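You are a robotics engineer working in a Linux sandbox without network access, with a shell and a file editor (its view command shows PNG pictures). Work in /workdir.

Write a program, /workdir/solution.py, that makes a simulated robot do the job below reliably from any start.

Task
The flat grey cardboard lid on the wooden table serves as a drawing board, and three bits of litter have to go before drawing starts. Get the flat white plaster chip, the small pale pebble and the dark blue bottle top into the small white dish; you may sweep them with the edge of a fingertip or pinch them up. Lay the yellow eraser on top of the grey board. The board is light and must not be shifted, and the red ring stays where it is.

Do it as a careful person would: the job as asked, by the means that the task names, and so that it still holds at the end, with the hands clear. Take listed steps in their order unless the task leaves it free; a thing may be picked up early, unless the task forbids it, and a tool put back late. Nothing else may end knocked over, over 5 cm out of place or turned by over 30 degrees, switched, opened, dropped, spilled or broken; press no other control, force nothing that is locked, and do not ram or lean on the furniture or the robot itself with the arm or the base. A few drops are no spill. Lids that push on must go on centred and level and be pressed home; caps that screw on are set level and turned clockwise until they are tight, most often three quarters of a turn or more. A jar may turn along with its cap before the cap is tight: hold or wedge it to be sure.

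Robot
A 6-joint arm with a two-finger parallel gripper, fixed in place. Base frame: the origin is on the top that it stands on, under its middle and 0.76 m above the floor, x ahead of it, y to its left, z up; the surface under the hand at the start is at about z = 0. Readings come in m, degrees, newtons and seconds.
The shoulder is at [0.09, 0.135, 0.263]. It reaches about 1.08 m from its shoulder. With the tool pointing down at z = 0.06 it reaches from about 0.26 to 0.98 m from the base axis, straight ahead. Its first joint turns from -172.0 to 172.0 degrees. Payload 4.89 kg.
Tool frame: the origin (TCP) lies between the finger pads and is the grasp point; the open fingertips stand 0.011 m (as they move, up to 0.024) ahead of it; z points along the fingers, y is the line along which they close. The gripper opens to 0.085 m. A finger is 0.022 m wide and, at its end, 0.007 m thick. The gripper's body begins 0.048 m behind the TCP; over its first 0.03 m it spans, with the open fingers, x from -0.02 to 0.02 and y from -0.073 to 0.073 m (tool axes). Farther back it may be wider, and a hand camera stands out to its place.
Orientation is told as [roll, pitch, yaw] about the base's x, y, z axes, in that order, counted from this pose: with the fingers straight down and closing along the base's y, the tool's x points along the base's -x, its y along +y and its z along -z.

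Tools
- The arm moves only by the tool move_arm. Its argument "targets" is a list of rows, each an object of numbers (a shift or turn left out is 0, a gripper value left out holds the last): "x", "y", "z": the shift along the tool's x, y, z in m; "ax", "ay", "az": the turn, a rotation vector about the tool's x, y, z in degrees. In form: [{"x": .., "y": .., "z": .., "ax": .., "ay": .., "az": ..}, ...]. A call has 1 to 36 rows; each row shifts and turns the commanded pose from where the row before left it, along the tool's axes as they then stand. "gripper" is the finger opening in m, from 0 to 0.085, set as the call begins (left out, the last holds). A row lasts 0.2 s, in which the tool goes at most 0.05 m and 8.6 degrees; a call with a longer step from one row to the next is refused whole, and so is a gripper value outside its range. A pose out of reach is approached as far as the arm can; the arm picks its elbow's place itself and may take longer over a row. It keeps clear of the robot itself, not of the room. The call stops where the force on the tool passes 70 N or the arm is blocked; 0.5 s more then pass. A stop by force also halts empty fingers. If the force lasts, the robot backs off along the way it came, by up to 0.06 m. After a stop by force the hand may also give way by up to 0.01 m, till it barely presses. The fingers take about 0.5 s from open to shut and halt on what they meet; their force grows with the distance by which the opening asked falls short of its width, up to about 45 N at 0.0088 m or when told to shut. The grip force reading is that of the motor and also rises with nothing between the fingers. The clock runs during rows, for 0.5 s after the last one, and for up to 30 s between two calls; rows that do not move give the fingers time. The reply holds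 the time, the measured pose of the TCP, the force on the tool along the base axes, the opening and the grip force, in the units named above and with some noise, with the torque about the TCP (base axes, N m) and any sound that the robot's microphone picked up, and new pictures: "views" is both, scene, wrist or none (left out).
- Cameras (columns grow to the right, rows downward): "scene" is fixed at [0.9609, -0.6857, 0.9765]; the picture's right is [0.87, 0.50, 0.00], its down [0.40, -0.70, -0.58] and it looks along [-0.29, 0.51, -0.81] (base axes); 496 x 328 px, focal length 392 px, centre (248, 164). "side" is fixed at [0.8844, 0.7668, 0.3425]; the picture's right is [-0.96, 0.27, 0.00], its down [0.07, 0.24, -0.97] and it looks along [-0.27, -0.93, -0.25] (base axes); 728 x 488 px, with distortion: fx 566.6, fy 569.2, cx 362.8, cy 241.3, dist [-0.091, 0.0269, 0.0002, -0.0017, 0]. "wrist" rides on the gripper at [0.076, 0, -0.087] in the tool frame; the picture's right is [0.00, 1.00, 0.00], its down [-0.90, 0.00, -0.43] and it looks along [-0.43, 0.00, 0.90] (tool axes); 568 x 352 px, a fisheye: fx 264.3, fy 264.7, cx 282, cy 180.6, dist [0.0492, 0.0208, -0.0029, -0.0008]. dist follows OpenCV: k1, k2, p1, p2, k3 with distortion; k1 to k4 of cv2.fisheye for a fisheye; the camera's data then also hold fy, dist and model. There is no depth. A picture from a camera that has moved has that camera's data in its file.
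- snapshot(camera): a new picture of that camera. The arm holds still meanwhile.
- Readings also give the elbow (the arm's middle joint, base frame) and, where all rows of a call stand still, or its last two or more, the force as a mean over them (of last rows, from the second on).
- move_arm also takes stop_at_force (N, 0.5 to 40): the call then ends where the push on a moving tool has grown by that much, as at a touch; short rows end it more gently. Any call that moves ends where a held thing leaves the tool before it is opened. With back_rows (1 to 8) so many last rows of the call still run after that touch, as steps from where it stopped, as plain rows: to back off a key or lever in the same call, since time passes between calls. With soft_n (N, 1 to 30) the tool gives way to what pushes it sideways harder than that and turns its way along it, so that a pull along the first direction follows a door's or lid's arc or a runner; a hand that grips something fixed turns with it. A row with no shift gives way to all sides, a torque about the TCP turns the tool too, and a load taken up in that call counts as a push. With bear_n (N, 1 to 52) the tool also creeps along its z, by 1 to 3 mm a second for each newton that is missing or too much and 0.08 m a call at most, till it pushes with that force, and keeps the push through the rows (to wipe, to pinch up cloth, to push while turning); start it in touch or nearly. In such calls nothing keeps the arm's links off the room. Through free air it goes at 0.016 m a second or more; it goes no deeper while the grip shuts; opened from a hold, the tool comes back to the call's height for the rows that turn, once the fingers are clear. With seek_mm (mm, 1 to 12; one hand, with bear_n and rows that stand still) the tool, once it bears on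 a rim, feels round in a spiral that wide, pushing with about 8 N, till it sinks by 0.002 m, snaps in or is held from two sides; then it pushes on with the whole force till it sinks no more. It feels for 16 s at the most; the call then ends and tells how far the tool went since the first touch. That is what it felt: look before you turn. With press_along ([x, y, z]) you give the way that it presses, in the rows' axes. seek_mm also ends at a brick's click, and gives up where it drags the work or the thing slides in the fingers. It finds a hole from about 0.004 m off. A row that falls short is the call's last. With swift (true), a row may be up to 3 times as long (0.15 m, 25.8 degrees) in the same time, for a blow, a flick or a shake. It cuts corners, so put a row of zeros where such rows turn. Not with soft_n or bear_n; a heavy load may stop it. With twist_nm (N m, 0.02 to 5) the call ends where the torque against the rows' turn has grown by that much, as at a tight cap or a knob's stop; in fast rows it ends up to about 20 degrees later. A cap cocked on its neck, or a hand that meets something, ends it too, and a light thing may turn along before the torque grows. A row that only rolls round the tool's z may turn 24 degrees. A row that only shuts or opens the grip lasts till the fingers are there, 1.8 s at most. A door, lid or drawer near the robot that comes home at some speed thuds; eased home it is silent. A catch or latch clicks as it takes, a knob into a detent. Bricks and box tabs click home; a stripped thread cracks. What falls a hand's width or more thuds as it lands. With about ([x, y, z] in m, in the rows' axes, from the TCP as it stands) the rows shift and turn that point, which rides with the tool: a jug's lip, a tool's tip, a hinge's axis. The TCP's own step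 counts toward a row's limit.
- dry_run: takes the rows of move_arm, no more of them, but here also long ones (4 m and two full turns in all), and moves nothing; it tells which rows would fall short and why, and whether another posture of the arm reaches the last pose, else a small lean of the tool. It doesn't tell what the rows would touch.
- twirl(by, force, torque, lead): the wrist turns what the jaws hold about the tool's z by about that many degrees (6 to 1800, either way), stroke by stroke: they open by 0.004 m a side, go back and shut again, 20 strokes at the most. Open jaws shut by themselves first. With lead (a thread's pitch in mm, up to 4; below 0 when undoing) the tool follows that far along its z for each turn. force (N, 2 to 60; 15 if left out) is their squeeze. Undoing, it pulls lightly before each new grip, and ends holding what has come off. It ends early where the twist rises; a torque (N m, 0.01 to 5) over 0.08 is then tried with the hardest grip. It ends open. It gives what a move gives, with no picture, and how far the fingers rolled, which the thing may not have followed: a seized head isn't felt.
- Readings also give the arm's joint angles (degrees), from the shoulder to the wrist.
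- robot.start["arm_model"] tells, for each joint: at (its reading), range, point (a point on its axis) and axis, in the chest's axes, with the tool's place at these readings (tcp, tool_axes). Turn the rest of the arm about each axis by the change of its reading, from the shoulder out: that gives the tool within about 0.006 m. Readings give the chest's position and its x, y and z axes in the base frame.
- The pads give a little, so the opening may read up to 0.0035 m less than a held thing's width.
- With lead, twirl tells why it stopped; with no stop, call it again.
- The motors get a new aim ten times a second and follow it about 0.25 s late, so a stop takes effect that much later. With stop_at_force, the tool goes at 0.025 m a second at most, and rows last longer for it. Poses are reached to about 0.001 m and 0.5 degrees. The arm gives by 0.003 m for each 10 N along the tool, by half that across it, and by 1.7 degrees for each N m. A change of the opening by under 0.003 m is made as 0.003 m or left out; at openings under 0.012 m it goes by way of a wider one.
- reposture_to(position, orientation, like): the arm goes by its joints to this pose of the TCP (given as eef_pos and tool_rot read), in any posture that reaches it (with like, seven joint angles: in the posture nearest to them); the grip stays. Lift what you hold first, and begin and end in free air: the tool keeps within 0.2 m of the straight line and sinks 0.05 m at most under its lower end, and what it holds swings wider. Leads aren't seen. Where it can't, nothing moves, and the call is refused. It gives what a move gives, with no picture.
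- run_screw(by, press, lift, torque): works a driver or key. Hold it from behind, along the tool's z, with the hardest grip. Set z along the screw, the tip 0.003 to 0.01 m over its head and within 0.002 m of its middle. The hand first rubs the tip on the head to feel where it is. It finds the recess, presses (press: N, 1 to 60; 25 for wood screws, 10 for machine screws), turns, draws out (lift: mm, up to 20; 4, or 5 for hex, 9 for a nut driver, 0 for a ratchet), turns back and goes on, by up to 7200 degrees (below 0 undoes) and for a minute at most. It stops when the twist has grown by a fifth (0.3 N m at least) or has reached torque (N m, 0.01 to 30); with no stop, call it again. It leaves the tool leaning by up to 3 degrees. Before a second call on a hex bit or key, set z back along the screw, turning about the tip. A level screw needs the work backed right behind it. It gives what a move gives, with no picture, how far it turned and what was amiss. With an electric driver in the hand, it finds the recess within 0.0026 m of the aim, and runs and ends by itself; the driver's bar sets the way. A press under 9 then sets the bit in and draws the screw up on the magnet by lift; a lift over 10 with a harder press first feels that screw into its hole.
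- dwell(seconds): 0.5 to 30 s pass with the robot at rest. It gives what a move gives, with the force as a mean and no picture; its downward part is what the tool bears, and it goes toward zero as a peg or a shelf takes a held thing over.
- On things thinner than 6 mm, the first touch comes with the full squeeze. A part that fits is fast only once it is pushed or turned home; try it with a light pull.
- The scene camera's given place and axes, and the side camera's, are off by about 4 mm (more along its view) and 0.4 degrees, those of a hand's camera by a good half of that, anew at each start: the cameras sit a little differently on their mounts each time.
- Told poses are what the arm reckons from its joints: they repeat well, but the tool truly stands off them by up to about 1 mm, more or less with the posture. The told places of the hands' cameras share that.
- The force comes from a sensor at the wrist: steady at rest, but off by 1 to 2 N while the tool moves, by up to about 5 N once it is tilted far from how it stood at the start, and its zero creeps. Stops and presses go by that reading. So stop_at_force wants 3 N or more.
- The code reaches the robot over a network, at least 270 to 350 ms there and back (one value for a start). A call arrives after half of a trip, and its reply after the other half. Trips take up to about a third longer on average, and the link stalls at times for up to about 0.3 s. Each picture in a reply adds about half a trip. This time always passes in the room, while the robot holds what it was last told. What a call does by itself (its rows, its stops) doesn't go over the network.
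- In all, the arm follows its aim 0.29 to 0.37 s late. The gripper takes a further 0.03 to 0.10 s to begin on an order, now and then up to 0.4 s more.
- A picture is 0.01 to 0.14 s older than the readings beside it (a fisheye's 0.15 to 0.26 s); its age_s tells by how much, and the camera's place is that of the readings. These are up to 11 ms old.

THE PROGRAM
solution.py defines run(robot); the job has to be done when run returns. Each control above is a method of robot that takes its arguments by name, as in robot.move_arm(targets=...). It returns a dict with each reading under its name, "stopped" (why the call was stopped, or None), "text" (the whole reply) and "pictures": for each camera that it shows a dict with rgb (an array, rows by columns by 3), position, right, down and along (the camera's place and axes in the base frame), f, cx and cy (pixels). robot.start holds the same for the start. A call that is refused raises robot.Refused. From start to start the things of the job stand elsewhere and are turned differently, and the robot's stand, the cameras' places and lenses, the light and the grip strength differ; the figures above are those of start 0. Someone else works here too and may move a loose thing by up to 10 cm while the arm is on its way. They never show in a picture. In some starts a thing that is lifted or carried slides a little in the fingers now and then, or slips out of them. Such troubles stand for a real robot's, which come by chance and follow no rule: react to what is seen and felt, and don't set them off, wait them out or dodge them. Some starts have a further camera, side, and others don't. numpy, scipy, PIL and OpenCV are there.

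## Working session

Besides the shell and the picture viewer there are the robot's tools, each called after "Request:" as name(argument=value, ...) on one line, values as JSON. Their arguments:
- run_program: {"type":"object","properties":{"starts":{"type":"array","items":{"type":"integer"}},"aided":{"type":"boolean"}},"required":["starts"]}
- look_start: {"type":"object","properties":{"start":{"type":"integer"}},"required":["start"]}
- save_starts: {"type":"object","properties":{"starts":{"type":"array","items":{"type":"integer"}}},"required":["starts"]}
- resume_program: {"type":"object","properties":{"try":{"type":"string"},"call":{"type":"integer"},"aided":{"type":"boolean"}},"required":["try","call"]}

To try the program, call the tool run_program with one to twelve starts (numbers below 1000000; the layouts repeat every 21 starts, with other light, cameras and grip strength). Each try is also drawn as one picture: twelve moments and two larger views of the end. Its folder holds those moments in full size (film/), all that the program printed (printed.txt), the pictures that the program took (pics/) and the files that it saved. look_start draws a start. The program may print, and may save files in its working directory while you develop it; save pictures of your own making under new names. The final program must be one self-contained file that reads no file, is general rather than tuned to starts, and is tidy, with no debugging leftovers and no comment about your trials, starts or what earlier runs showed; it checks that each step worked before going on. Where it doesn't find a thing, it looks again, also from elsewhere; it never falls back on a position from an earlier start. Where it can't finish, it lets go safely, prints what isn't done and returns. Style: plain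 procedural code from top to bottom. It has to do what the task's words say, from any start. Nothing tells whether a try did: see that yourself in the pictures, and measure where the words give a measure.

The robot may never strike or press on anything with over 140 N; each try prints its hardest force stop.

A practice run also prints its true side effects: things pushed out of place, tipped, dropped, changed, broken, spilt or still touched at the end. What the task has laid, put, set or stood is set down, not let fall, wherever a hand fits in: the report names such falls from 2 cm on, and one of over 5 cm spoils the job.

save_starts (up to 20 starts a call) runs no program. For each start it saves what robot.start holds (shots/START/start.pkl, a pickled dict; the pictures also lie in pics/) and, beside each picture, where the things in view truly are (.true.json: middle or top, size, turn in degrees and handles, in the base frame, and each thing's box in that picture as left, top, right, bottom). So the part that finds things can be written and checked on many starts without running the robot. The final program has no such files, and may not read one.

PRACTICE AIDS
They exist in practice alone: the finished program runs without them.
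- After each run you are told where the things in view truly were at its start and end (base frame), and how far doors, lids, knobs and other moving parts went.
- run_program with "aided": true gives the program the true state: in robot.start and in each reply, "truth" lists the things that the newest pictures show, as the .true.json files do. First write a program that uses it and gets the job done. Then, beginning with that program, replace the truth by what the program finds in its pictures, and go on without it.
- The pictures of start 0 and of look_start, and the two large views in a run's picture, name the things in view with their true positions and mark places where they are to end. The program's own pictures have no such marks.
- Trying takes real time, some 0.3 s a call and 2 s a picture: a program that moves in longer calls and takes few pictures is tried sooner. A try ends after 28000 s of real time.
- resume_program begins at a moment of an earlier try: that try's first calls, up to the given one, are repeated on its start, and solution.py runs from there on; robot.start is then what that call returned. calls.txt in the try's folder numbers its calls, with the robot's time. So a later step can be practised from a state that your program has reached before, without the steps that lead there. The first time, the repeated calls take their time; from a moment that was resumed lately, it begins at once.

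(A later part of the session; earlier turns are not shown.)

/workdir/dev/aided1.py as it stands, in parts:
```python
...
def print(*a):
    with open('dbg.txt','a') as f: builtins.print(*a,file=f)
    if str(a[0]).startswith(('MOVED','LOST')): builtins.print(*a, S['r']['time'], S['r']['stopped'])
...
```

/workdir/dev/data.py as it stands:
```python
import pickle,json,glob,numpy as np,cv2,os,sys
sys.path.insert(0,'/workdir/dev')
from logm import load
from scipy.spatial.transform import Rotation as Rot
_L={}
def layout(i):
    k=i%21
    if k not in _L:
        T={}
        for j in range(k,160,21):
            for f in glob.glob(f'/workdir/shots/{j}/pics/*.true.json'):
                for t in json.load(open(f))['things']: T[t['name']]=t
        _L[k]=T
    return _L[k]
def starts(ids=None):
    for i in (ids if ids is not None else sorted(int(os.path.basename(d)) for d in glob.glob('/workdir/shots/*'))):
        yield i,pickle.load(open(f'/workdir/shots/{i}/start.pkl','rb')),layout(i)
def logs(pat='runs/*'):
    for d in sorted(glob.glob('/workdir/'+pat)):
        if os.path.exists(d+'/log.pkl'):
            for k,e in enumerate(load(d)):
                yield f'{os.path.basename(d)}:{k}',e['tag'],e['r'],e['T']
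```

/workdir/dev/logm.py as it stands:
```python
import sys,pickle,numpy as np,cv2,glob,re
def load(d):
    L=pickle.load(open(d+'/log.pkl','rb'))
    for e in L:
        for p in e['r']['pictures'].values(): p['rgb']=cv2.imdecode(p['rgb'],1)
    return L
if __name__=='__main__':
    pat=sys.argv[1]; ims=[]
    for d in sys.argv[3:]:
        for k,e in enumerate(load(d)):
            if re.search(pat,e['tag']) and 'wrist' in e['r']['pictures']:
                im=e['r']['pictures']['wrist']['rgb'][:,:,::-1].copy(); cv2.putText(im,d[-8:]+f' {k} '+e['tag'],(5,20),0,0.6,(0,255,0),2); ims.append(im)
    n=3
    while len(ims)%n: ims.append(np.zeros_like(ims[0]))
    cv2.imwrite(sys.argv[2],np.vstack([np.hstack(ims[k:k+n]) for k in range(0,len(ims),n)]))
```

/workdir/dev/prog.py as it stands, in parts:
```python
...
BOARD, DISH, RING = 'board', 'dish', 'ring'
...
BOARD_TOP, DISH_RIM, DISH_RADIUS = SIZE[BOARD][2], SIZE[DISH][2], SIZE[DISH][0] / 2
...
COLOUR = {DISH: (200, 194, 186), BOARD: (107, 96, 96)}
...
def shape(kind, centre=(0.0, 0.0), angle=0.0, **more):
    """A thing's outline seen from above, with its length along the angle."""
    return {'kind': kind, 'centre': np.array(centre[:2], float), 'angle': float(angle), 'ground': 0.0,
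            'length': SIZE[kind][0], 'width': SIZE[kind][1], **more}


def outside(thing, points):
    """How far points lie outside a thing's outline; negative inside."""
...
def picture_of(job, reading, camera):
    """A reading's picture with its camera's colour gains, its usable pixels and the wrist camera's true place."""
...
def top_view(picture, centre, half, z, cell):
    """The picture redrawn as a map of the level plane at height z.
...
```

```bash
cd /workdir/dev && cat > t_wb.py <<'EOF'
from data import *
from prog import *
np.set_printoptions(precision=2,suppress=True,linewidth=220)
def lrb(rgb):
    r,g,b=np.log(np.asarray(rgb,float)+4); return np.array([g,r-g,b-g])
out={}
for i,s,T in starts():
    job={'gains':{'scene':np.ones(3),'wrist':np.ones(3)},'mount_error':np.zeros(3)}
    for cam in('scene','wrist'):
        p=picture_of(job,s,cam); t=T['shoe box lid']; b=shape(BOARD,t['centre'],t['yaw'])
        v=top_view(p,b['centre'],0.15,BOARD_TOP,0.003); m=(outside(b,v['xy'])<-0.01)
        e={}
        if (v['seen']&m).sum()>0.4*m.sum(): e['board']=lrb(np.median(v['rgb'][v['seen']&m],0))-lrb(COLOUR[BOARD])
        x=cv2.GaussianBlur(p['rgb'].astype(np.float32),(0,0),1.0); px=x[p['clear']>0]
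        e['median']=lrb(np.median(px,0))
        e['mean']=lrb(px.mean(0))
        ok=px[(px.max(1)<250)]
        for q in (90,97): e[f'bright{q}']=lrb(np.median(ok[ok.min(1)>np.percentile(ok.min(1),q)],0))
        L=np.log(px[(px.min(1)>25)&(px.max(1)<250)]+4); red=L[:,0]-L[:,1]; blue=L[:,2]-L[:,1]
        for q in (3,10):
            k=(red-blue)<np.percentile(red-blue,q); e[f'cool{q}']=np.array([np.median(L[k,1]),np.median(red[k]),np.median(blue[k])])
        g=np.hypot(*np.gradient(x,axis=(0,1)))[p['clear']>0]; e['edge']=lrb(100*(g**3).mean(0)**(1/3))
        if cam=='wrist':
            rows,cols=np.indices(x.shape[:2]); h=x[(p['clear']==0)&(np.hypot(cols-p['cx'],rows-p['cy'])<1.1*p['f'])]
            h=h[h.max(1)<np.percentile(h.max(1),50)]; e['hand']=lrb(np.median(h,0))
        out[i,cam]=e
pickle.dump(out,open('wb.pkl','wb'))
for cam in('scene','wrist'):
    E={i:e for (i,c),e in out.items() if c==cam and 'board' in e}; B=np.array([e['board'] for e in E.values()]); ids=np.array(list(E))
    print(cam,len(B),'std',B.std(0)); print(np.percentile(B,[0,1,5,50,95,99,100],axis=0).T)
    for ch in range(3):
        o=np.argsort(-np.abs(B[:,ch]-np.median(B[:,ch])))[:6]; print('  extreme',ch,[(int(ids[k]),B[k].round(2).tolist()) for k in o])
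    for k in list(E.values())[0]:
        if k=='board': continue
        D=np.array([e[k] for e in E.values()])-B; D0=D-np.median(D,0); print(f'  {k:9s}',np.median(D,0),'std',D0.std(0),'max',np.abs(D0).max(0))
print({c:{k:v for k,v in out[9121,c].items()} for c in('scene','wrist')})
EOF
time python3 t_wb.py
```

```text
scene 361 std [0.11 0.04 0.02]
[[-0.41 -0.36 -0.27 -0.11  0.08  0.16  0.2 ]
 [-0.28 -0.09 -0.04  0.    0.05  0.08  0.35]
 [-0.17 -0.07 -0.04 -0.    0.04  0.05  0.14]]
  extreme 0 [(20178, [0.2, -0.0, 0.01]), (20169, [0.19, 0.01, 0.01]), (20113, [-0.41, 0.02, 0.01]), (20125, [0.19, 0.03, 0.0]), (20017, [0.19, 0.04, -0.02]), (20199, [-0.39, 0.02, -0.01])]
  extreme 1 [(9121, [-0.07, 0.35, -0.17]), (20141, [-0.06, -0.28, 0.14]), (20043, [-0.07, 0.17, -0.09]), (104, [-0.01, 0.14, -0.09]), (20183, [-0.04, -0.1, 0.07]), (20012, [-0.07, -0.1, 0.04])]
  extreme 2 [(9121, [-0.07, 0.35, -0.17]), (20141, [-0.06, -0.28, 0.14]), (104, [-0.01, 0.14, -0.09]), (20043, [-0.07, 0.17, -0.09]), (20015, [-0.2, -0.0, 0.08]), (20183, [-0.04, -0.1, 0.07])]
  median    [ 4.48  0.42 -0.37] std [0.09 0.07 0.13] max [0.37 0.18 0.27]
  mean      [ 4.67  0.29 -0.24] std [0.11 0.05 0.06] max [0.27 0.13 0.18]
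  bright90  [ 5.36  0.06 -0.04] std [0.1  0.04 0.06] max [0.39 0.11 0.3 ]
  bright97  [ 5.47  0.02 -0.02] std [0.1  0.02 0.02] max [0.31 0.17 0.3 ]
  cool3     [ 4.81 -0.11  0.1 ] std [0.33 0.1  0.07] max [0.83 0.21 0.21]
  cool10    [ 5.11  0.01 -0.  ] std [0.37 0.02 0.03] max [1.17 0.24 0.14]
  edge      [ 7.06 -0.06  0.06] std [0.1  0.05 0.04] max [0.29 0.19 0.13]
wrist 273 std [0.14 0.03 0.02]
[[-0.38 -0.33 -0.22 -0.02  0.24  0.31  0.36]
 [-0.1  -0.07 -0.04  0.    0.05  0.08  0.1 ]
 [-0.06 -0.05 -0.03  0.    0.03  0.05  0.06]]
  extreme 0 [(60, [0.36, -0.04, 0.02]), (20172, [-0.38, 0.01, 0.0]), (20125, [0.31, -0.04, 0.04]), (20033, [0.31, -0.02, -0.0]), (32, [0.31, 0.04, -0.02]), (124, [-0.35, 0.06, -0.03])]
  extreme 1 [(20164, [0.24, -0.1, 0.04]), (119, [-0.27, 0.1, -0.03]), (3, [0.01, 0.1, -0.06]), (157, [-0.09, 0.1, -0.03]), (92, [0.04, -0.08, 0.01]), (20129, [0.26, -0.07, 0.06])]
  extreme 2 [(0, [0.15, 0.06, -0.06]), (3, [0.01, 0.1, -0.06]), (20127, [-0.0, 0.03, -0.06]), (20114, [-0.15, 0.0, 0.06]), (20129, [0.26, -0.07, 0.06]), (20169, [-0.03, -0.07, 0.06])]
  median    [ 4.41  0.45 -0.43] std [0.16 0.09 0.16] max [0.82 0.29 0.41]
  mean      [ 4.59  0.33 -0.25] std [0.16 0.08 0.08] max [0.61 0.21 0.17]
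  bright90  [ 5.28  0.1  -0.06] std [0.2  0.06 0.07] max [0.53 0.12 0.27]
  bright97  [ 5.39  0.04 -0.03] std [0.15 0.05 0.04] max [0.47 0.15 0.28]
  cool3     [ 5.25  0.02 -0.01] std [0.49 0.04 0.02] max [1.68 0.13 0.21]
  cool10    [ 4.74  0.04 -0.01] std [0.39 0.04 0.01] max [0.93 0.09 0.04]
  edge      [ 6.68 -0.08  0.07] std [0.15 0.11 0.07] max [0.52 0.35 0.21]
  hand      [ 3.81  0.13 -0.14] std [0.22 0.05 0.11] max [0.52 0.15 0.34]
{'scene': {'board': array([-0.07,  0.35, -0.17]), 'median': array([ 4.33,  0.81, -0.61]), 'mean': array([ 4.44,  0.68, -0.52]), 'bright90': array([ 4.9 ,  0.43, -0.26]), 'bright97': array([ 5.1 ,  0.38, -0.21]), 'cool3': array([ 4.68,  0.25, -0.06], dtype=float32), 'cool10': array([ 4.59,  0.37, -0.17], dtype=float32), 'edge': array([ 6.75,  0.14, -0.01])}, 'wrist': {'board': array([ 0.13, -0.03,  0.03]), 'median': array([ 4.4 ,  0.5 , -0.47]), 'mean': array([ 4.56,  0.39, -0.33]), 'bright90': array([ 5.13,  0.14, -0.14]), 'bright97': array([ 5.39,  0.07, -0.  ]), 'cool3': array([4.84, 0.06, 0.03], dtype=float32), 'cool10': array([4.77, 0.07, 0.03], dtype=float32), 'edge': array([6.58, 0.02, 0.01]), 'hand': array([ 3.63,  0.18, -0.08])}}
real	0m55.079s
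user	0m52.440s
sys	0m0.858s
```

```bash
cd /workdir/dev && cat > t_wb2.py <<'EOF'
from data import *
from prog import *
np.set_printoptions(precision=2,suppress=True,linewidth=220)
W=pickle.load(open('wb.pkl','rb'))
def ests(p):
    x=cv2.GaussianBlur(p['rgb'].astype(np.float32),(0,0),1.0); px=x[p['clear']>0]; e={}
    for name,lo,hi in(('all',25,256),('unburnt',25,250),('mid',60,250),('midall',60,256)):
        L=np.log(px[(px.min(1)>lo)&(px.max(1)<hi)]+4); c=L[:,[0,2]]-L[:,[1]]; w=c[:,0]-c[:,1]
        for q in(10,20,30): e[f'{name}{q}']=np.median(c[w<np.percentile(w,q)],0)
    return e
R={}
for i,s,T in starts():
    job={'gains':{'scene':np.ones(3),'wrist':np.ones(3)},'mount_error':np.zeros(3)}
    for cam in('scene','wrist'):
        p=picture_of(job,s,cam); e=ests(p)
        if 'board' in W[i,cam]:
            for k,v in e.items(): R.setdefault((cam,k),[]).append((i,*(v-W[i,cam]['board'][1:])))
        elif np.abs(e['unburnt20']-(0.07,-0.03)).max()>0.13: print('no board',i,cam,e['unburnt20'])
for k,v in R.items():
    a=np.array(v); D=a[:,1:]; o=np.argsort(-np.abs(D-np.median(D,0)).max(1))[:4]
    print(k,np.median(D,0),D.std(0).round(3),[(int(a[j,0]),D[j].round(2).tolist()) for j in o])
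ims=[cv2.imread(f'/workdir/shots/{i}/pics/000_scene.png') for i in(20141,20043,104,20113)]
cv2.imwrite('m1.png',np.vstack([np.hstack(ims[:2]),np.hstack(ims[2:])]))
EOF
time python3 t_wb2.py
```

```text
no board 5 wrist [ 0.28 -0.17]
no board 10 wrist [ 0.27 -0.14]
no board 26 wrist [ 0.33 -0.22]
no board 42 wrist [ 0.2  -0.09]
no board 47 wrist [ 0.32 -0.17]
no board 52 wrist [ 0.22 -0.1 ]
no board 73 wrist [ 0.22 -0.11]
no board 77 wrist [ 0.26 -0.14]
no board 94 wrist [ 0.22 -0.1 ]
no board 132 wrist [ 0.18 -0.19]
no board 20023 wrist [ 0.27 -0.13]
no board 20039 wrist [ 0.35 -0.21]
no board 20044 wrist [ 0.28 -0.15]
no board 20051 wrist [ 0.34 -0.15]
no board 20081 wrist [ 0.21 -0.11]
no board 20086 wrist [ 0.25 -0.11]
no board 20102 wrist [ 0.22 -0.1 ]
no board 20110 wrist [ 0.24 -0.15]
no board 20111 wrist [ 0.25 -0.1 ]
no board 20120 wrist [ 0.34 -0.18]
no board 20128 wrist [ 0.22 -0.13]
no board 20132 wrist [ 0.22 -0.09]
no board 20144 wrist [ 0.2  -0.12]
no board 20149 wrist [ 0.25 -0.12]
no board 20152 wrist [ 0.24 -0.12]
no board 20165 wrist [ 0.32 -0.14]
no board 20170 wrist [ 0.35 -0.18]
no board 20184 wrist [ 0.24 -0.14]
no board 20198 wrist [ 0.22 -0.11]
('scene', 'all10') [ 0.01 -0.  ] [0.03 0.03] [(20025, [-0.28, 0.11]), (20066, [-0.23, 0.12]), (20182, [-0.14, 0.09]), (20147, [-0.05, 0.13])]
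('scene', 'all20') [ 0.02 -0.01] [0.02 0.01] [(20117, [0.1, -0.01]), (20083, [0.1, -0.03]), (20110, [0.09, -0.02]), (20161, [0.08, -0.0])]
('scene', 'all30') [ 0.05 -0.02] [0.03 0.01] [(20110, [0.11, -0.03]), (20039, [0.11, -0.03]), (20117, [0.11, -0.04]), (20159, [0.11, -0.04])]
('scene', 'unburnt10') [ 0.01 -0.  ] [0.02 0.03] [(20066, [-0.23, 0.12]), (20182, [-0.14, 0.09]), (20147, [-0.05, 0.13]), (20167, [-0.07, 0.13])]
('scene', 'unburnt20') [ 0.03 -0.01] [0.02 0.01] [(20117, [0.1, -0.01]), (20083, [0.1, -0.03]), (20110, [0.09, -0.02]), (20161, [0.08, -0.0])]
('scene', 'unburnt30') [ 0.05 -0.02] [0.03 0.01] [(20017, [0.11, -0.1]), (20110, [0.11, -0.03]), (20111, [-0.01, 0.01]), (20167, [-0.01, -0.01])]
('scene', 'mid10') [-0.  0.] [0.07 0.05] [(10, [-0.3, 0.15]), (20066, [-0.29, 0.14]), (11, [-0.29, 0.14]), (27, [-0.28, 0.14])]
('scene', 'mid20') [ 0.01 -0.01] [0.02 0.02] [(20066, [-0.15, 0.01]), (20147, [-0.04, 0.13]), (20167, [-0.07, 0.13]), (123, [-0.04, 0.12])]
('scene', 'mid30') [ 0.02 -0.02] [0.02 0.01] [(20167, [-0.05, 0.1]), (20083, [0.1, -0.03]), (20117, [0.1, -0.0]), (20161, [0.08, 0.0])]
('scene', 'midall10') [-0.01  0.  ] [0.08 0.05] [(10, [-0.31, 0.15]), (20025, [-0.31, 0.14]), (20066, [-0.29, 0.14]), (11, [-0.29, 0.14])]
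('scene', 'midall20') [ 0.01 -0.01] [0.02 0.02] [(20066, [-0.15, 0.01]), (20147, [-0.04, 0.13]), (20167, [-0.07, 0.13]), (123, [-0.04, 0.12])]
('scene', 'midall30') [ 0.02 -0.01] [0.02 0.01] [(20167, [-0.05, 0.1]), (20083, [0.1, -0.03]), (20117, [0.1, -0.0]), (20161, [0.08, 0.0])]
('wrist', 'all10') [ 0.03 -0.01] [0.04 0.01] [(0, [-0.06, 0.06]), (20098, [0.13, -0.04]), (95, [0.11, -0.01]), (20006, [-0.04, 0.02])]
('wrist', 'all20') [ 0.09 -0.01] [0.04 0.02] [(0, [-0.06, 0.04]), (20006, [-0.02, 0.0]), (119, [-0.01, -0.0]), (20090, [-0.01, -0.01])]
('wrist', 'all30') [ 0.1  -0.02] [0.04 0.03] [(0, [-0.05, 0.01]), (20098, [0.17, -0.15]), (37, [0.16, -0.15]), (89, [0.23, -0.13])]
('wrist', 'unburnt10') [ 0.04 -0.01] [0.04 0.01] [(20098, [0.13, -0.04]), (32, [0.12, -0.02]), (95, [0.11, -0.01]), (20161, [0.11, -0.02])]
('wrist', 'unburnt20') [ 0.1  -0.01] [0.04 0.02] [(119, [-0.01, -0.0]), (20174, [-0.01, -0.0]), (20090, [-0.0, -0.01]), (20006, [-0.0, -0.01])]
('wrist', 'unburnt30') [ 0.1  -0.02] [0.05 0.03] [(20175, [0.26, -0.13]), (20033, [0.21, -0.16]), (20098, [0.17, -0.15]), (89, [0.23, -0.13])]
('wrist', 'mid10') [ 0.02 -0.01] [0.04 0.01] [(20098, [0.1, 0.0]), (20101, [0.1, -0.0]), (20175, [0.1, -0.0]), (20041, [0.1, -0.0])]
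('wrist', 'mid20') [ 0.04 -0.01] [0.04 0.01] [(32, [0.12, -0.02]), (20098, [0.11, -0.01]), (95, [0.11, -0.01]), (20041, [0.11, -0.0])]
('wrist', 'mid30') [ 0.09 -0.01] [0.04 0.01] [(119, [-0.01, -0.01]), (63, [-0.01, -0.01]), (20174, [-0.0, -0.01]), (20090, [-0.0, -0.02])]
('wrist', 'midall10') [ 0.02 -0.01] [0.04 0.01] [(20098, [0.1, 0.0]), (20101, [0.1, -0.0]), (20175, [0.1, -0.0]), (20161, [0.1, 0.0])]
('wrist', 'midall20') [ 0.03 -0.01] [0.04 0.01] [(0, [-0.06, 0.06]), (95, [0.11, -0.01]), (20098, [0.11, -0.01]), (20175, [0.11, -0.01])]
('wrist', 'midall30') [ 0.08 -0.01] [0.04 0.01] [(0, [-0.06, 0.06]), (20006, [-0.01, -0.0]), (119, [-0.01, -0.01]), (63, [-0.01, -0.01])]
real	0m55.180s
user	0m52.789s
sys	0m2.444s
```

View /workdir/dev/m1.png

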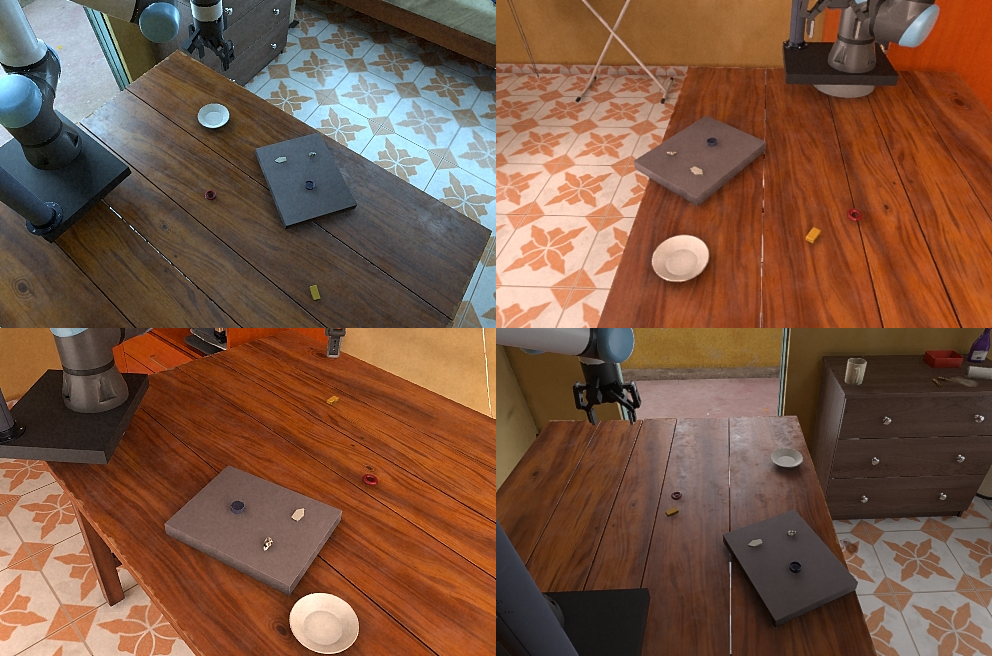

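```bash
cd /workdir && cmp dev/prog.py solution.py && sed -n 1,450p dev/prog.py
```

```text
"""Pinch three bits of litter off the drawing board into the dish, then lay the eraser on the board.

The scene camera tells roughly where things are, the wrist camera fixes each place just before the
hand goes there, and every height is felt by a light touch. Lengths are in metres, angles in degrees.
"""
import cv2
import numpy as np
from scipy.spatial.transform import Rotation

CHIP, PEBBLE, CAP, ERASER = 'plaster chip', 'pebble', 'bottle top', 'eraser'
BOARD, DISH, RING = 'board', 'dish', 'ring'
LITTER, PALE = (CHIP, PEBBLE, CAP), (CHIP, PEBBLE)

# Length, width and height of the things.
SIZE = {CHIP: (0.039, 0.019, 0.005), PEBBLE: (0.030, 0.016, 0.011), CAP: (0.028, 0.028, 0.011),
        ERASER: (0.035, 0.018, 0.010), RING: (0.038, 0.038, 0.010),
        BOARD: (0.275, 0.220, 0.028), DISH: (0.110, 0.110, 0.024)}
BOARD_TOP, DISH_RIM, DISH_RADIUS = SIZE[BOARD][2], SIZE[DISH][2], SIZE[DISH][0] / 2
DISH_FLOOR, DISH_FLOOR_RADIUS = 0.008, 0.030

# Red, green and blue of the dish and the board in neutral light; the cameras are balanced by them.
COLOUR = {DISH: (200, 194, 186), BOARD: (107, 96, 96)}

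# How far over a thing's underside the fingertips take it.
GRIP_HEIGHT = {CHIP: 0.0005, PEBBLE: 0.0007, CAP: 0.004, ERASER: 0.002}

# Places on the dish's floor that leave room for the fingers: distance and bearing from its middle, and yaw.
DISH_PLACES = {CHIP: (0.013, -90, 0), PEBBLE: (0.016, 47, 63), CAP: (0.018, 142, -33)}

# The hand is steered by its pinch point, where the shut fingertips end.
PINCH = 0.0243
FINGERS_DOWN = np.diag([-1.0, 1.0, -1.0])
OPEN, SQUEEZE, FINGER_WIDTH, FINGER_THICKNESS = 0.085, 0.005, 0.022, 0.007
TOUCH_FORCE = 3

# Heights of the pinch point, and how far the hand goes in one row.
CARRY_HEIGHT, HOVER_HEIGHT, DISH_VIEW_HEIGHT, NEAR_VIEW_HEIGHT, WIDE_VIEW_HEIGHT = 0.047, 0.055, 0.08, 0.13, 0.22
FREE_STEP, CARRY_STEP, SLOW_STEP, TURN_STEP, MOST_ROWS = 0.04, 0.025, 0.008, 7.0, 36

# The arm: first axis, shoulder height, sideways offset, wrist links, and the stretch it is held to.
FIRST_AXIS, SHOULDER_HEIGHT, ARM_OFFSET = np.array([0.06, 0.0]), 0.263, 0.133
WRIST_LINK, HAND_LINK, STRETCH = 0.0997, 0.242 + PINCH, 0.805
NEAREST, FARTHEST = 0.26, 1.06

# The least scores at which the chip and the pebble count as seen against the white of the dish.
CHIP_LEAST, PEBBLE_LEAST = 0.033, 0.065

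# How often the whole job is gone through, and how often one thing is tried in a round.
ROUNDS, ATTEMPTS = 2, 6


# ---------------------------------------------------------------- geometry

def unit(angle):
    return np.array([np.cos(np.radians(angle)), np.sin(np.radians(angle))])


def wrap(angle, about=0.0, period=180.0):
    return about + (angle - about + period / 2) % period - period / 2


def outward(xy):
    """The direction from the arm's first axis to a place."""
    return np.degrees(np.arctan2(xy[1] - FIRST_AXIS[1], xy[0] - FIRST_AXIS[0]))


def distance(a, b):
    return float(np.hypot(a[0] - b[0], a[1] - b[1]))


def shape(kind, centre=(0.0, 0.0), angle=0.0, **more):
    """A thing's outline seen from above, with its length along the angle."""
    return {'kind': kind, 'centre': np.array(centre[:2], float), 'angle': float(angle), 'ground': 0.0,
            'length': SIZE[kind][0], 'width': SIZE[kind][1], **more}


def outside(thing, points):
    """How far points lie outside a thing's outline; negative inside."""
    corner = 0.0 if thing['kind'] in (BOARD, ERASER) else thing['width'] / 2
    offset = np.asarray(points)[..., :2] - thing['centre']
    along = np.abs(offset @ unit(thing['angle'])) - thing['length'] / 2 + corner
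    across = np.abs(offset @ unit(thing['angle'] + 90)) - thing['width'] / 2 + corner
    beyond = np.hypot(np.maximum(along, 0), np.maximum(across, 0))
    return beyond + np.minimum(np.maximum(along, across), 0) - corner


def square_grid(half, cell):
    steps = np.arange(-round(half / cell), round(half / cell) + 1) * cell
    return np.stack(np.meshgrid(steps, steps), -1)


def finger_points(yaw, opening):
    """The fingertips' footprint around the pinch point."""
    return np.array([along * unit(yaw) + side * (opening / 2 + depth) * unit(yaw + 90)
                     for along in np.linspace(-FINGER_WIDTH / 2, FINGER_WIDTH / 2, 5)
                     for side in (-1, 1) for depth in (0, FINGER_THICKNESS)])


def tip_length(opening):
    """How far the fingertips stand ahead of the TCP; they swing forward as they close."""
    return np.sqrt(0.0575 ** 2 - (opening / 2 - 0.0055) ** 2) - 0.033


def tool_pose(reading):
    turn = Rotation.from_euler('xyz', reading['tool_rot'], degrees=True)
    return np.array(reading['eef_pos']), turn.as_matrix() @ FINGERS_DOWN


def pose_for(point, yaw):
    """TCP and tool axes for a pinch point: fingers down, leaning outward only as much as the reach needs."""
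    plane = np.sqrt(max(distance(point, FIRST_AXIS) ** 2 - ARM_OFFSET ** 2, 0.0))
    for lean in np.radians(np.arange(0, 30, 0.5)):
        out = plane - HAND_LINK * np.sin(lean) - WRIST_LINK * np.cos(lean)
        up = point[2] + HAND_LINK * np.cos(lean) - WRIST_LINK * np.sin(lean) - SHOULDER_HEIGHT
        if np.hypot(out, up) < STRETCH:
            break
    hinge = unit(outward(point) - np.degrees(np.arctan2(ARM_OFFSET, plane)) - 90)
    turn = Rotation.from_rotvec(lean * np.array([*hinge, 0])) * Rotation.from_euler('z', yaw, degrees=True)
    axes = turn.as_matrix() @ FINGERS_DOWN
    return point - PINCH * axes[:, 2], axes


# ---------------------------------------------------------------- pictures

def project(picture, points):
    """Pixel columns and rows of base-frame points; -1 for points behind the camera."""
    offset = points - picture['position']
    x, y, z = (offset @ picture[axis] for axis in ('right', 'down', 'along'))
    if picture.get('model') == 'fisheye':
        radius = np.hypot(x, y) + 1e-9
        angle = np.arctan2(radius, z)
        scale = angle * np.polyval([*picture['dist'][::-1], 1], angle ** 2) / radius
    else:
        scale = 1 / np.maximum(z, 1e-6)
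    column = picture['cx'] - 0.5 + picture['f'] * x * scale
    row = picture['cy'] - 0.5 + picture.get('fy', picture['f']) * y * scale
    return np.where(z > 0.01, np.stack([column, row]), -1).astype(np.float32)


def at_height(picture, xy, z_from, z_to):
    """Where the line of sight through a point at one height meets another height."""
    eye = picture['position']
    return eye[:2] + (xy - eye[:2]) * (eye[2] - z_to) / (eye[2] - z_from)


def clear_pixels(picture, reading):
    """Mask of the wrist camera's pixels that show neither the hand, its load nor the lens's dark corners."""
    rows, columns = np.indices(picture['rgb'].shape[:2])
    clear = (np.hypot(columns - picture['cx'], rows - picture['cy']) < 1.15 * picture['f']).astype(np.uint8)
    position, axes = tool_pose(reading)
    inner, tip = reading['grip_width'] / 2 - 0.004, tip_length(reading['grip_width']) + 0.003
    parts = [(0.022, -0.075, 0.075, -0.065, -0.045)]
    if reading['grip_width'] < OPEN / 2:
        parts.append((0.022, -inner - 0.004, inner + 0.004, -0.045, tip))
    for side in (-1, 1):
        parts.append((0.014, side * inner, side * (inner + 0.018), tip - 0.045, tip))
        parts.append((0.022, side * inner, side * 0.080, -0.065, tip - 0.036))
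    for x, y0, y1, z0, z1 in parts:
        box = np.stack(np.meshgrid([-x, x], np.linspace(y0, y1, 5), [z0, z1]), -1).reshape(-1, 3)
        pixels = project(picture, position + box @ axes.T).T
        cv2.fillConvexPoly(clear, cv2.convexHull(pixels.astype(np.int32)), 0)
    return clear


def picture_of(job, reading, camera):
    """A reading's picture with its camera's colour gains, its usable pixels and the wrist camera's true place."""
    picture = dict(reading['pictures'][camera], gains=job['gains'][camera])
    picture['clear'] = np.ones(picture['rgb'].shape[:2], np.uint8)
    if camera == 'wrist':
        picture['position'] = picture['position'] - tool_pose(reading)[1] @ job['mount_error']
        picture['clear'] = clear_pixels(picture, reading)
    return picture


def top_view(picture, centre, half, z, cell):
    """The picture redrawn as a map of the level plane at height z.

    'light' is the logarithm of green; 'red' and 'blue' are those of red and of blue over green."""
    xy = square_grid(half, cell) + centre[:2]
    columns, rows = project(picture, np.dstack([xy, np.full(xy.shape[:2], z)]))
    rgb = cv2.GaussianBlur((picture['rgb'] * picture['gains']).astype(np.float32), (0, 0), 0.7)
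    rgb = cv2.remap(rgb, columns, rows, cv2.INTER_LINEAR, borderMode=cv2.BORDER_REPLICATE)
    red, green, blue = np.log(rgb + 4).transpose(2, 0, 1)
    seen = cv2.remap(picture['clear'], columns, rows, cv2.INTER_NEAREST) > 0
    return {'xy': xy, 'cell': cell, 'seen': seen, 'rgb': rgb, 'light': green, 'red': red - green, 'blue': blue - green}


def balance_colours(picture, thing):
    """Set the gains that all pictures of a camera share so that the dish or the board shows in its true colour."""
    view = top_view(picture, thing['centre'], thing['length'] / 2, SIZE[thing['kind']][2], 0.003)
    burnt_out = (view['rgb'] > 245 * picture['gains']).any(-1)
    face = view['seen'] & ~burnt_out & (outside(thing, view['xy']) < -0.008)
    if face.any():
        picture['gains'] *= COLOUR[thing['kind']] / np.median(view['rgb'][face], axis=0)


def slide(values, kernel):
    return cv2.filter2D(values.astype(np.float32), -1, kernel.astype(np.float32), borderType=cv2.BORDER_CONSTANT)


def share_seen(view, stencil):
    return slide(view['seen'], stencil / stencil.sum())


def mean_under(view, values, stencil):
    """Mean of the seen values under a stencil laid on each cell."""
    return slide(values * view['seen'], stencil / stencil.sum()) / np.maximum(share_seen(view, stencil), 0.05)


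def mean_of(values, mask):
    return float(values[mask].mean()) if mask.any() else 0.0


def spread_under(view, values, stencil):
    return np.sqrt(np.maximum(mean_under(view, values ** 2, stencil) - mean_under(view, values, stencil) ** 2, 0))


def edge_directions(view, values):
    """Which way the values rise at each cell, as a vector whose length nears 1 at a clear edge."""
    smooth = cv2.GaussianBlur(values, (0, 0), max(0.0015 / view['cell'], 0.7))
    slope_y, slope_x = np.gradient(smooth, view['cell'])
    strength = np.hypot(slope_x, slope_y) + 10
    return slope_x / strength, slope_y / strength


def morph(view, values, operation, diameter):
    size = 2 * max(round(diameter / view['cell'] / 2), 1) + 1
    values = values.astype(np.uint8) if values.dtype == bool else values
    return cv2.morphologyEx(values, operation, cv2.getStructuringElement(cv2.MORPH_ELLIPSE, (size, size)))


def best_matches(view, kind, scores, angles, least):
    """Up to three separate peaks of the score maps (one map for each angle), best first."""
    best, which, found = np.max(scores, 0), np.argmax(scores, 0), []
    while best.max() > least and len(found) < 3:
        cell = np.unravel_index(best.argmax(), best.shape)
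        found.append(shape(kind, view['xy'][cell], angles[which[cell]], score=float(best[cell])))
        best[np.linalg.norm(view['xy'] - view['xy'][cell], axis=-1) < SIZE[kind][1]] = -1
    return found


def is_wood(view):
    return view['red'] > np.clip(0.2 + 0.2 * (view['light'] - 4.7), 0.18, 0.35)


def is_grey(view):
    return np.exp(-((view['red'] - 0.11) / 0.14) ** 4 - (view['blue'] / 0.1) ** 4
                  - ((view['light'] - 4.55) / 0.65) ** 4)


# ---------------------------------------------------------------- finding things in a picture

def match_board(picture, centre, half, cell, angles, least):
    view = top_view(picture, centre, half, BOARD_TOP, cell)
    grey, points, scores = is_grey(view), square_grid(0.18, cell), []
    edges = [edge_directions(view, values) for values in (view['light'], 2 * view['red'])]
    for angle in angles:
        gap = outside(shape(BOARD, angle=angle), points)
        outline = 0
        for normal, size in zip((unit(angle), unit(angle + 90)), SIZE[BOARD]):
            crossing = np.max([np.abs(x * normal[0] + y * normal[1]) for x, y in edges], 0)
            sides = (np.abs(gap) < cell) & (np.abs(points @ normal) > size / 2 - cell)
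            outline += mean_under(view, crossing, sides) / 2
        face = mean_under(view, grey, gap < 0) * np.minimum(share_seen(view, gap < 0) / 0.7, 1)
        scores.append(face * outline / (1 + (spread_under(view, view['red'], gap < -0.012) / 0.05) ** 2))
    return best_matches(view, BOARD, scores, angles, least)


def find_boards(picture, centre, half):
    """Even grey rectangles of the board's size."""
    found = []
    for rough in match_board(picture, centre, half + 0.15, 0.008, np.arange(0, 180, 6), 0.1):
        found += match_board(picture, rough['centre'], 0.22, 0.003, rough['angle'] + np.arange(-6, 7, 1.5), 0.28)[:1]
    return found


def find_dishes(picture, centre, half):
    """Even white discs of the dish's size with a round rim."""
    cell = max(half / 250, 0.001)
    view = top_view(picture, centre, half + DISH_RADIUS, DISH_RIM, cell)
    rise_x, rise_y = edge_directions(view, view['light'] - 2 * view['red'])
    strength = np.hypot(rise_x, rise_y) * view['seen']
    points = square_grid(DISH_RADIUS + 0.006, cell)
    radius = np.linalg.norm(points, axis=-1)
    # Tripled angles reward only those edges that face the middle closely.
    rising, inward = 3 * np.arctan2(rise_y, rise_x), 3 * np.arctan2(-points[..., 1], -points[..., 0])
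    roundness = []
    for size in DISH_RADIUS * np.array([0.96, 1.0, 1.04]):
        rim = np.exp(-((radius - size) / cell) ** 2)
        facing = sum(slide(strength * wave(rising), rim * wave(inward)) for wave in (np.cos, np.sin))
        roundness.append(facing / rim.sum() / np.maximum(share_seen(view, rim), 0.7))
    wall = (radius > DISH_FLOOR_RADIUS + 0.004) & (radius < DISH_RADIUS - 0.008)
    white = (np.abs(view['red'] - 0.07) < 0.21) & (np.abs(view['blue'] + 0.1) < 0.2) & (view['light'] > 4.2)
    whiteness = mean_under(view, white, wall) ** 2 / (1 + (spread_under(view, view['red'], wall) / 0.1) ** 2)
    return best_matches(view, DISH, [np.max(roundness, 0) * whiteness], [0], 0.35)


def patches(view, mask, least_area):
    """The convex outlines of a mask's patches, each as a mask."""
    hulls = map(cv2.convexHull, cv2.findContours(mask, cv2.RETR_EXTERNAL, cv2.CHAIN_APPROX_SIMPLE)[0])
    return [cv2.fillConvexPoly(np.zeros_like(mask), hull, 1) for hull in hulls
            if least_area < cv2.contourArea(hull) * view['cell'] ** 2 < 0.002]


def coloured_patches(view, on_board):
    """Patches in the colours of the small things, as pairs of kind and mask."""
    light, red, blue = view['light'], view['red'], view['blue']
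    raised = morph(view, light + blue / 2, cv2.MORPH_TOPHAT, 0.03) > 0.3
    creamy = (blue < np.interp(light, (4.75, 5.15), (-0.04, 0.03))) & (blue > -0.45) & (red < 0.3)
    pale = raised & creamy & (light > 4.5)
    pale = morph(view, pale & view['seen'], cv2.MORPH_OPEN, 0.002)
    # Against the grey board, even the pebble's dark speckles show by their slight yellow.
    pebble = (pale > 0) | (on_board & (blue < -0.08) & (morph(view, blue < -0.5, cv2.MORPH_DILATE, 0.016) == 0))
    found = []
    for body in patches(view, pale, 0.00035):
        core = morph(view, body, cv2.MORPH_ERODE, 0.005) > 0
        if core.any() and light[core].std() < 0.1:
            found.append((CHIP, body))
            pebble[morph(view, body, cv2.MORPH_DILATE, 0.005) > 0] = False
    yellow = np.clip(40 * (light - 2.5 * red - blue), 0, 255).astype(np.uint8)
    usual = cv2.medianBlur(yellow, 2 * round(0.035 / view['cell']) + 1)
    masks = {PEBBLE: pebble,
             CAP: (blue > 0.03 + 0.4 * np.maximum(red, 0.1)) & (light < 4.9),
             ERASER: (yellow > usual + 22.0) & (blue < -0.55) & (red < 0.55),
             RING: (red > 0.5) & (red + blue > 0.4)}
    for kind, mask in masks.items():
        mask = morph(view, morph(view, mask & view['seen'], cv2.MORPH_OPEN, 0.002), cv2.MORPH_CLOSE, 0.007)
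        found += [(kind, body) for body in patches(view, mask, 0.00012)]
    return found


def size_fit(picture, thing):
    """How well a patch has its kind's size, flat or on edge, from 0 to 1; blur makes far things look larger."""
    blur = 3 * np.linalg.norm(picture['position'] - [*thing['centre'], 0]) / picture['f']
    seen, size = np.array([thing['length'], thing['width']]), np.array(SIZE[thing['kind']])
    flat, on_edge = (np.exp(-np.sum((np.log(seen / np.clip(seen, true, true + blur)) / (0.45, 0.7)) ** 2))
                     for true in (size[[0, 1]], size[[0, 2]]))
    return max(flat, on_edge / 2)


def find_small_things(picture, centre, half, board, dish):
    """Small things with the height that they lie at, and a score for their size and surroundings."""
    plane = 0.005
    view = top_view(picture, centre, half, plane, max(half / 400, 0.0007))
    over_board = outside(board, at_height(picture, view['xy'], plane, BOARD_TOP + 0.005))
    over_dish = outside(dish, at_height(picture, view['xy'], plane, DISH_RIM))
    off_board = outside(board, view['xy'])
    over_table = (np.minimum(over_board, off_board) > 0.005) & (over_dish > 0.005)
    wood, grey, paleness, things = is_wood(view), is_grey(view), view['light'] + view['blue'] / 2, []
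    for kind, body in coloured_patches(view, over_board < -0.008):
        gap = cv2.distanceTransform(1 - body, cv2.DIST_L2, 3) * view['cell']
        around = (gap > 0.004) & (gap < 0.03) & view['seen']
        if over_board[body > 0].min() < -0.007:
            ground, backing = BOARD_TOP, mean_of(np.maximum(grey, wood & (over_board > 0)), around & (gap < 0.015))
        elif over_dish[body > 0].mean() < 0:
            ground, backing = DISH_FLOOR, float(kind == ERASER)
        else:
            beside_board = off_board[body > 0].mean() > 0.002
            ground, backing = 0.0, beside_board * mean_of(wood, around & over_table) ** (3 if kind in PALE else 1)
        if kind in PALE:
            darker = paleness < np.percentile(paleness[body > 0], 95) - 0.15
            backing *= mean_of(darker, around & (gap < 0.01) & (over_dish > 0.005)) ** 4
        points = at_height(picture, view['xy'][body > 0], plane, ground + 0.005)
        long_axis = np.linalg.eigh(np.cov(points.T))[1][:, 1]
        angle = np.degrees(np.arctan2(long_axis[1], long_axis[0]))
        length, width = np.ptp(points @ unit(angle)), np.ptp(points @ unit(angle + 90))
        if kind == PEBBLE and length > 3.5 * width:
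            kind = CHIP
        thing = shape(kind, points.mean(0), angle, ground=ground, length=length, width=width)
        thing['score'] = backing * size_fit(picture, thing)
        if backing > 0.5 and thing['score'] > 0.2:
            things.append(thing)
    return things


def dish_contents(picture, dish):
    """The litter in the dish by name: the bottle top is dark, the chip creamier than the dish, the pebble speckled."""
    plane, cell = DISH_FLOOR + 0.006, 0.001
    view = top_view(picture, dish['centre'], DISH_RADIUS + 0.01, plane, cell)
    view['seen'] &= outside(dish, at_height(picture, view['xy'], plane, DISH_RIM)) < -0.004
    if not view['seen'].any():
        return {}
    light = view['light'] - np.median(view['light'][view['seen']])
    tint = np.median(view['blue'][view['seen']]) - view['blue']
    points, angles, contents = square_grid(0.024, cell), np.arange(0, 180, 15), {}

    dark_blue = morph(view, (tint < -0.08) & (light < -0.4) & view['seen'], cv2.MORPH_CLOSE, 0.007)
    for body in sorted(patches(view, dark_blue, 0.0002), key=np.sum)[-1:]:
        contents[CAP] = shape(CAP, view['xy'][body > 0].mean(0))
        view['seen'] &= morph(view, body, cv2.MORPH_DILATE, 0.005) == 0

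    creamy, scores = np.clip(tint, -0.04, 0.07) + 0.15 * light, []
    for angle in angles:
        gap, across = outside(shape(CHIP, angle=angle), points), points @ unit(angle + 90)
        flanks = [mean_under(view, creamy, (gap > 0) & (gap < 0.004) & (side * across > 0)) for side in (-1, 1)]
        even = (spread_under(view, light, gap < -0.004) < 0.1) & (share_seen(view, gap < -0.003) > 0.7)
        scores.append((mean_under(view, creamy, gap < -0.003) - np.max(flanks, 0)) * even)
    for chip in best_matches(view, CHIP, scores, angles, CHIP_LEAST)[:1]:
        contents[CHIP] = chip
        view['seen'] &= outside(chip, view['xy']) > 0.001

    speckle = np.minimum(np.abs(light - cv2.GaussianBlur(light, (0, 0), 0.002 / cell)), 0.15) * view['seen']
    bodies = [outside(shape(PEBBLE, angle=angle), points) < -0.002 for angle in angles]
    scores = [slide(speckle, body / body.sum()) for body in bodies]
    for pebble in best_matches(view, PEBBLE, scores, angles, PEBBLE_LEAST)[:1]:
        contents[PEBBLE] = pebble
    return contents


# ---------------------------------------------------------------- moving the hand

def hand_place(job):
    """The pinch point and the hand's yaw, as last read."""
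    position, axes = tool_pose(job['reading'])
    _, _, z, w = Rotation.from_matrix(axes @ FINGERS_DOWN).as_quat()
    return position + PINCH * axes[:, 2], wrap(2 * np.degrees(np.arctan2(z, w)), outward(position), 360)


def fingertip_height(job, opening):
    """The height of the lowest fingertip corner, with the hand where it is and the fingers at an opening."""
    position, axes = tool_pose(job['reading'])
    slant = np.abs(axes[2, :2]) @ (FINGER_WIDTH / 2, opening / 2 + FINGER_THICKNESS)
    return position[2] + tip_length(opening) * axes[2, 2] - slant


def rows_to(job, point, yaw, step):
    """Rows that take the pinch point along a line, bent outward where that would come close to the base."""
    position, axes = tool_pose(job['reading'])
    start, start_yaw = hand_place(job)
    berth = min(0.35, np.hypot(*start[:2]), np.hypot(*point[:2]))
    count = int(max(np.linalg.norm(point - start) / step, abs(yaw - start_yaw) / TURN_STEP)) + 1
    rows = []
    for share in np.arange(1, count + 1) / count:
        via = start + share * (point - start)
        via[:2] *= max(berth / np.hypot(*via[:2]), 1)
        next_position, next_axes = pose_for(via, start_yaw + share * (yaw - start_yaw))
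        shift, turn = next_position - position, Rotation.from_matrix(axes.T @ next_axes).as_rotvec(degrees=True)
        parts = int(max(np.linalg.norm(shift) / 0.049, np.linalg.norm(turn) / 8.5)) + 1
        for _ in range(parts):
            values = np.concatenate([axes.T @ shift, turn]) / parts
            rows.append(dict(zip(('x', 'y', 'z', 'ax', 'ay', 'az'), values.tolist())))
            axes = axes @ Rotation.from_rotvec(turn / parts, degrees=True).as_matrix()
        position = next_position
    return rows


def move(job, xy, z, yaw, step, **options):
    """Move the pinch point and mind the load; False if the move was stopped."""
    rows = rows_to(job, np.array([*xy, z]), yaw, step)
    for first in range(0, len(rows), MOST_ROWS):
```

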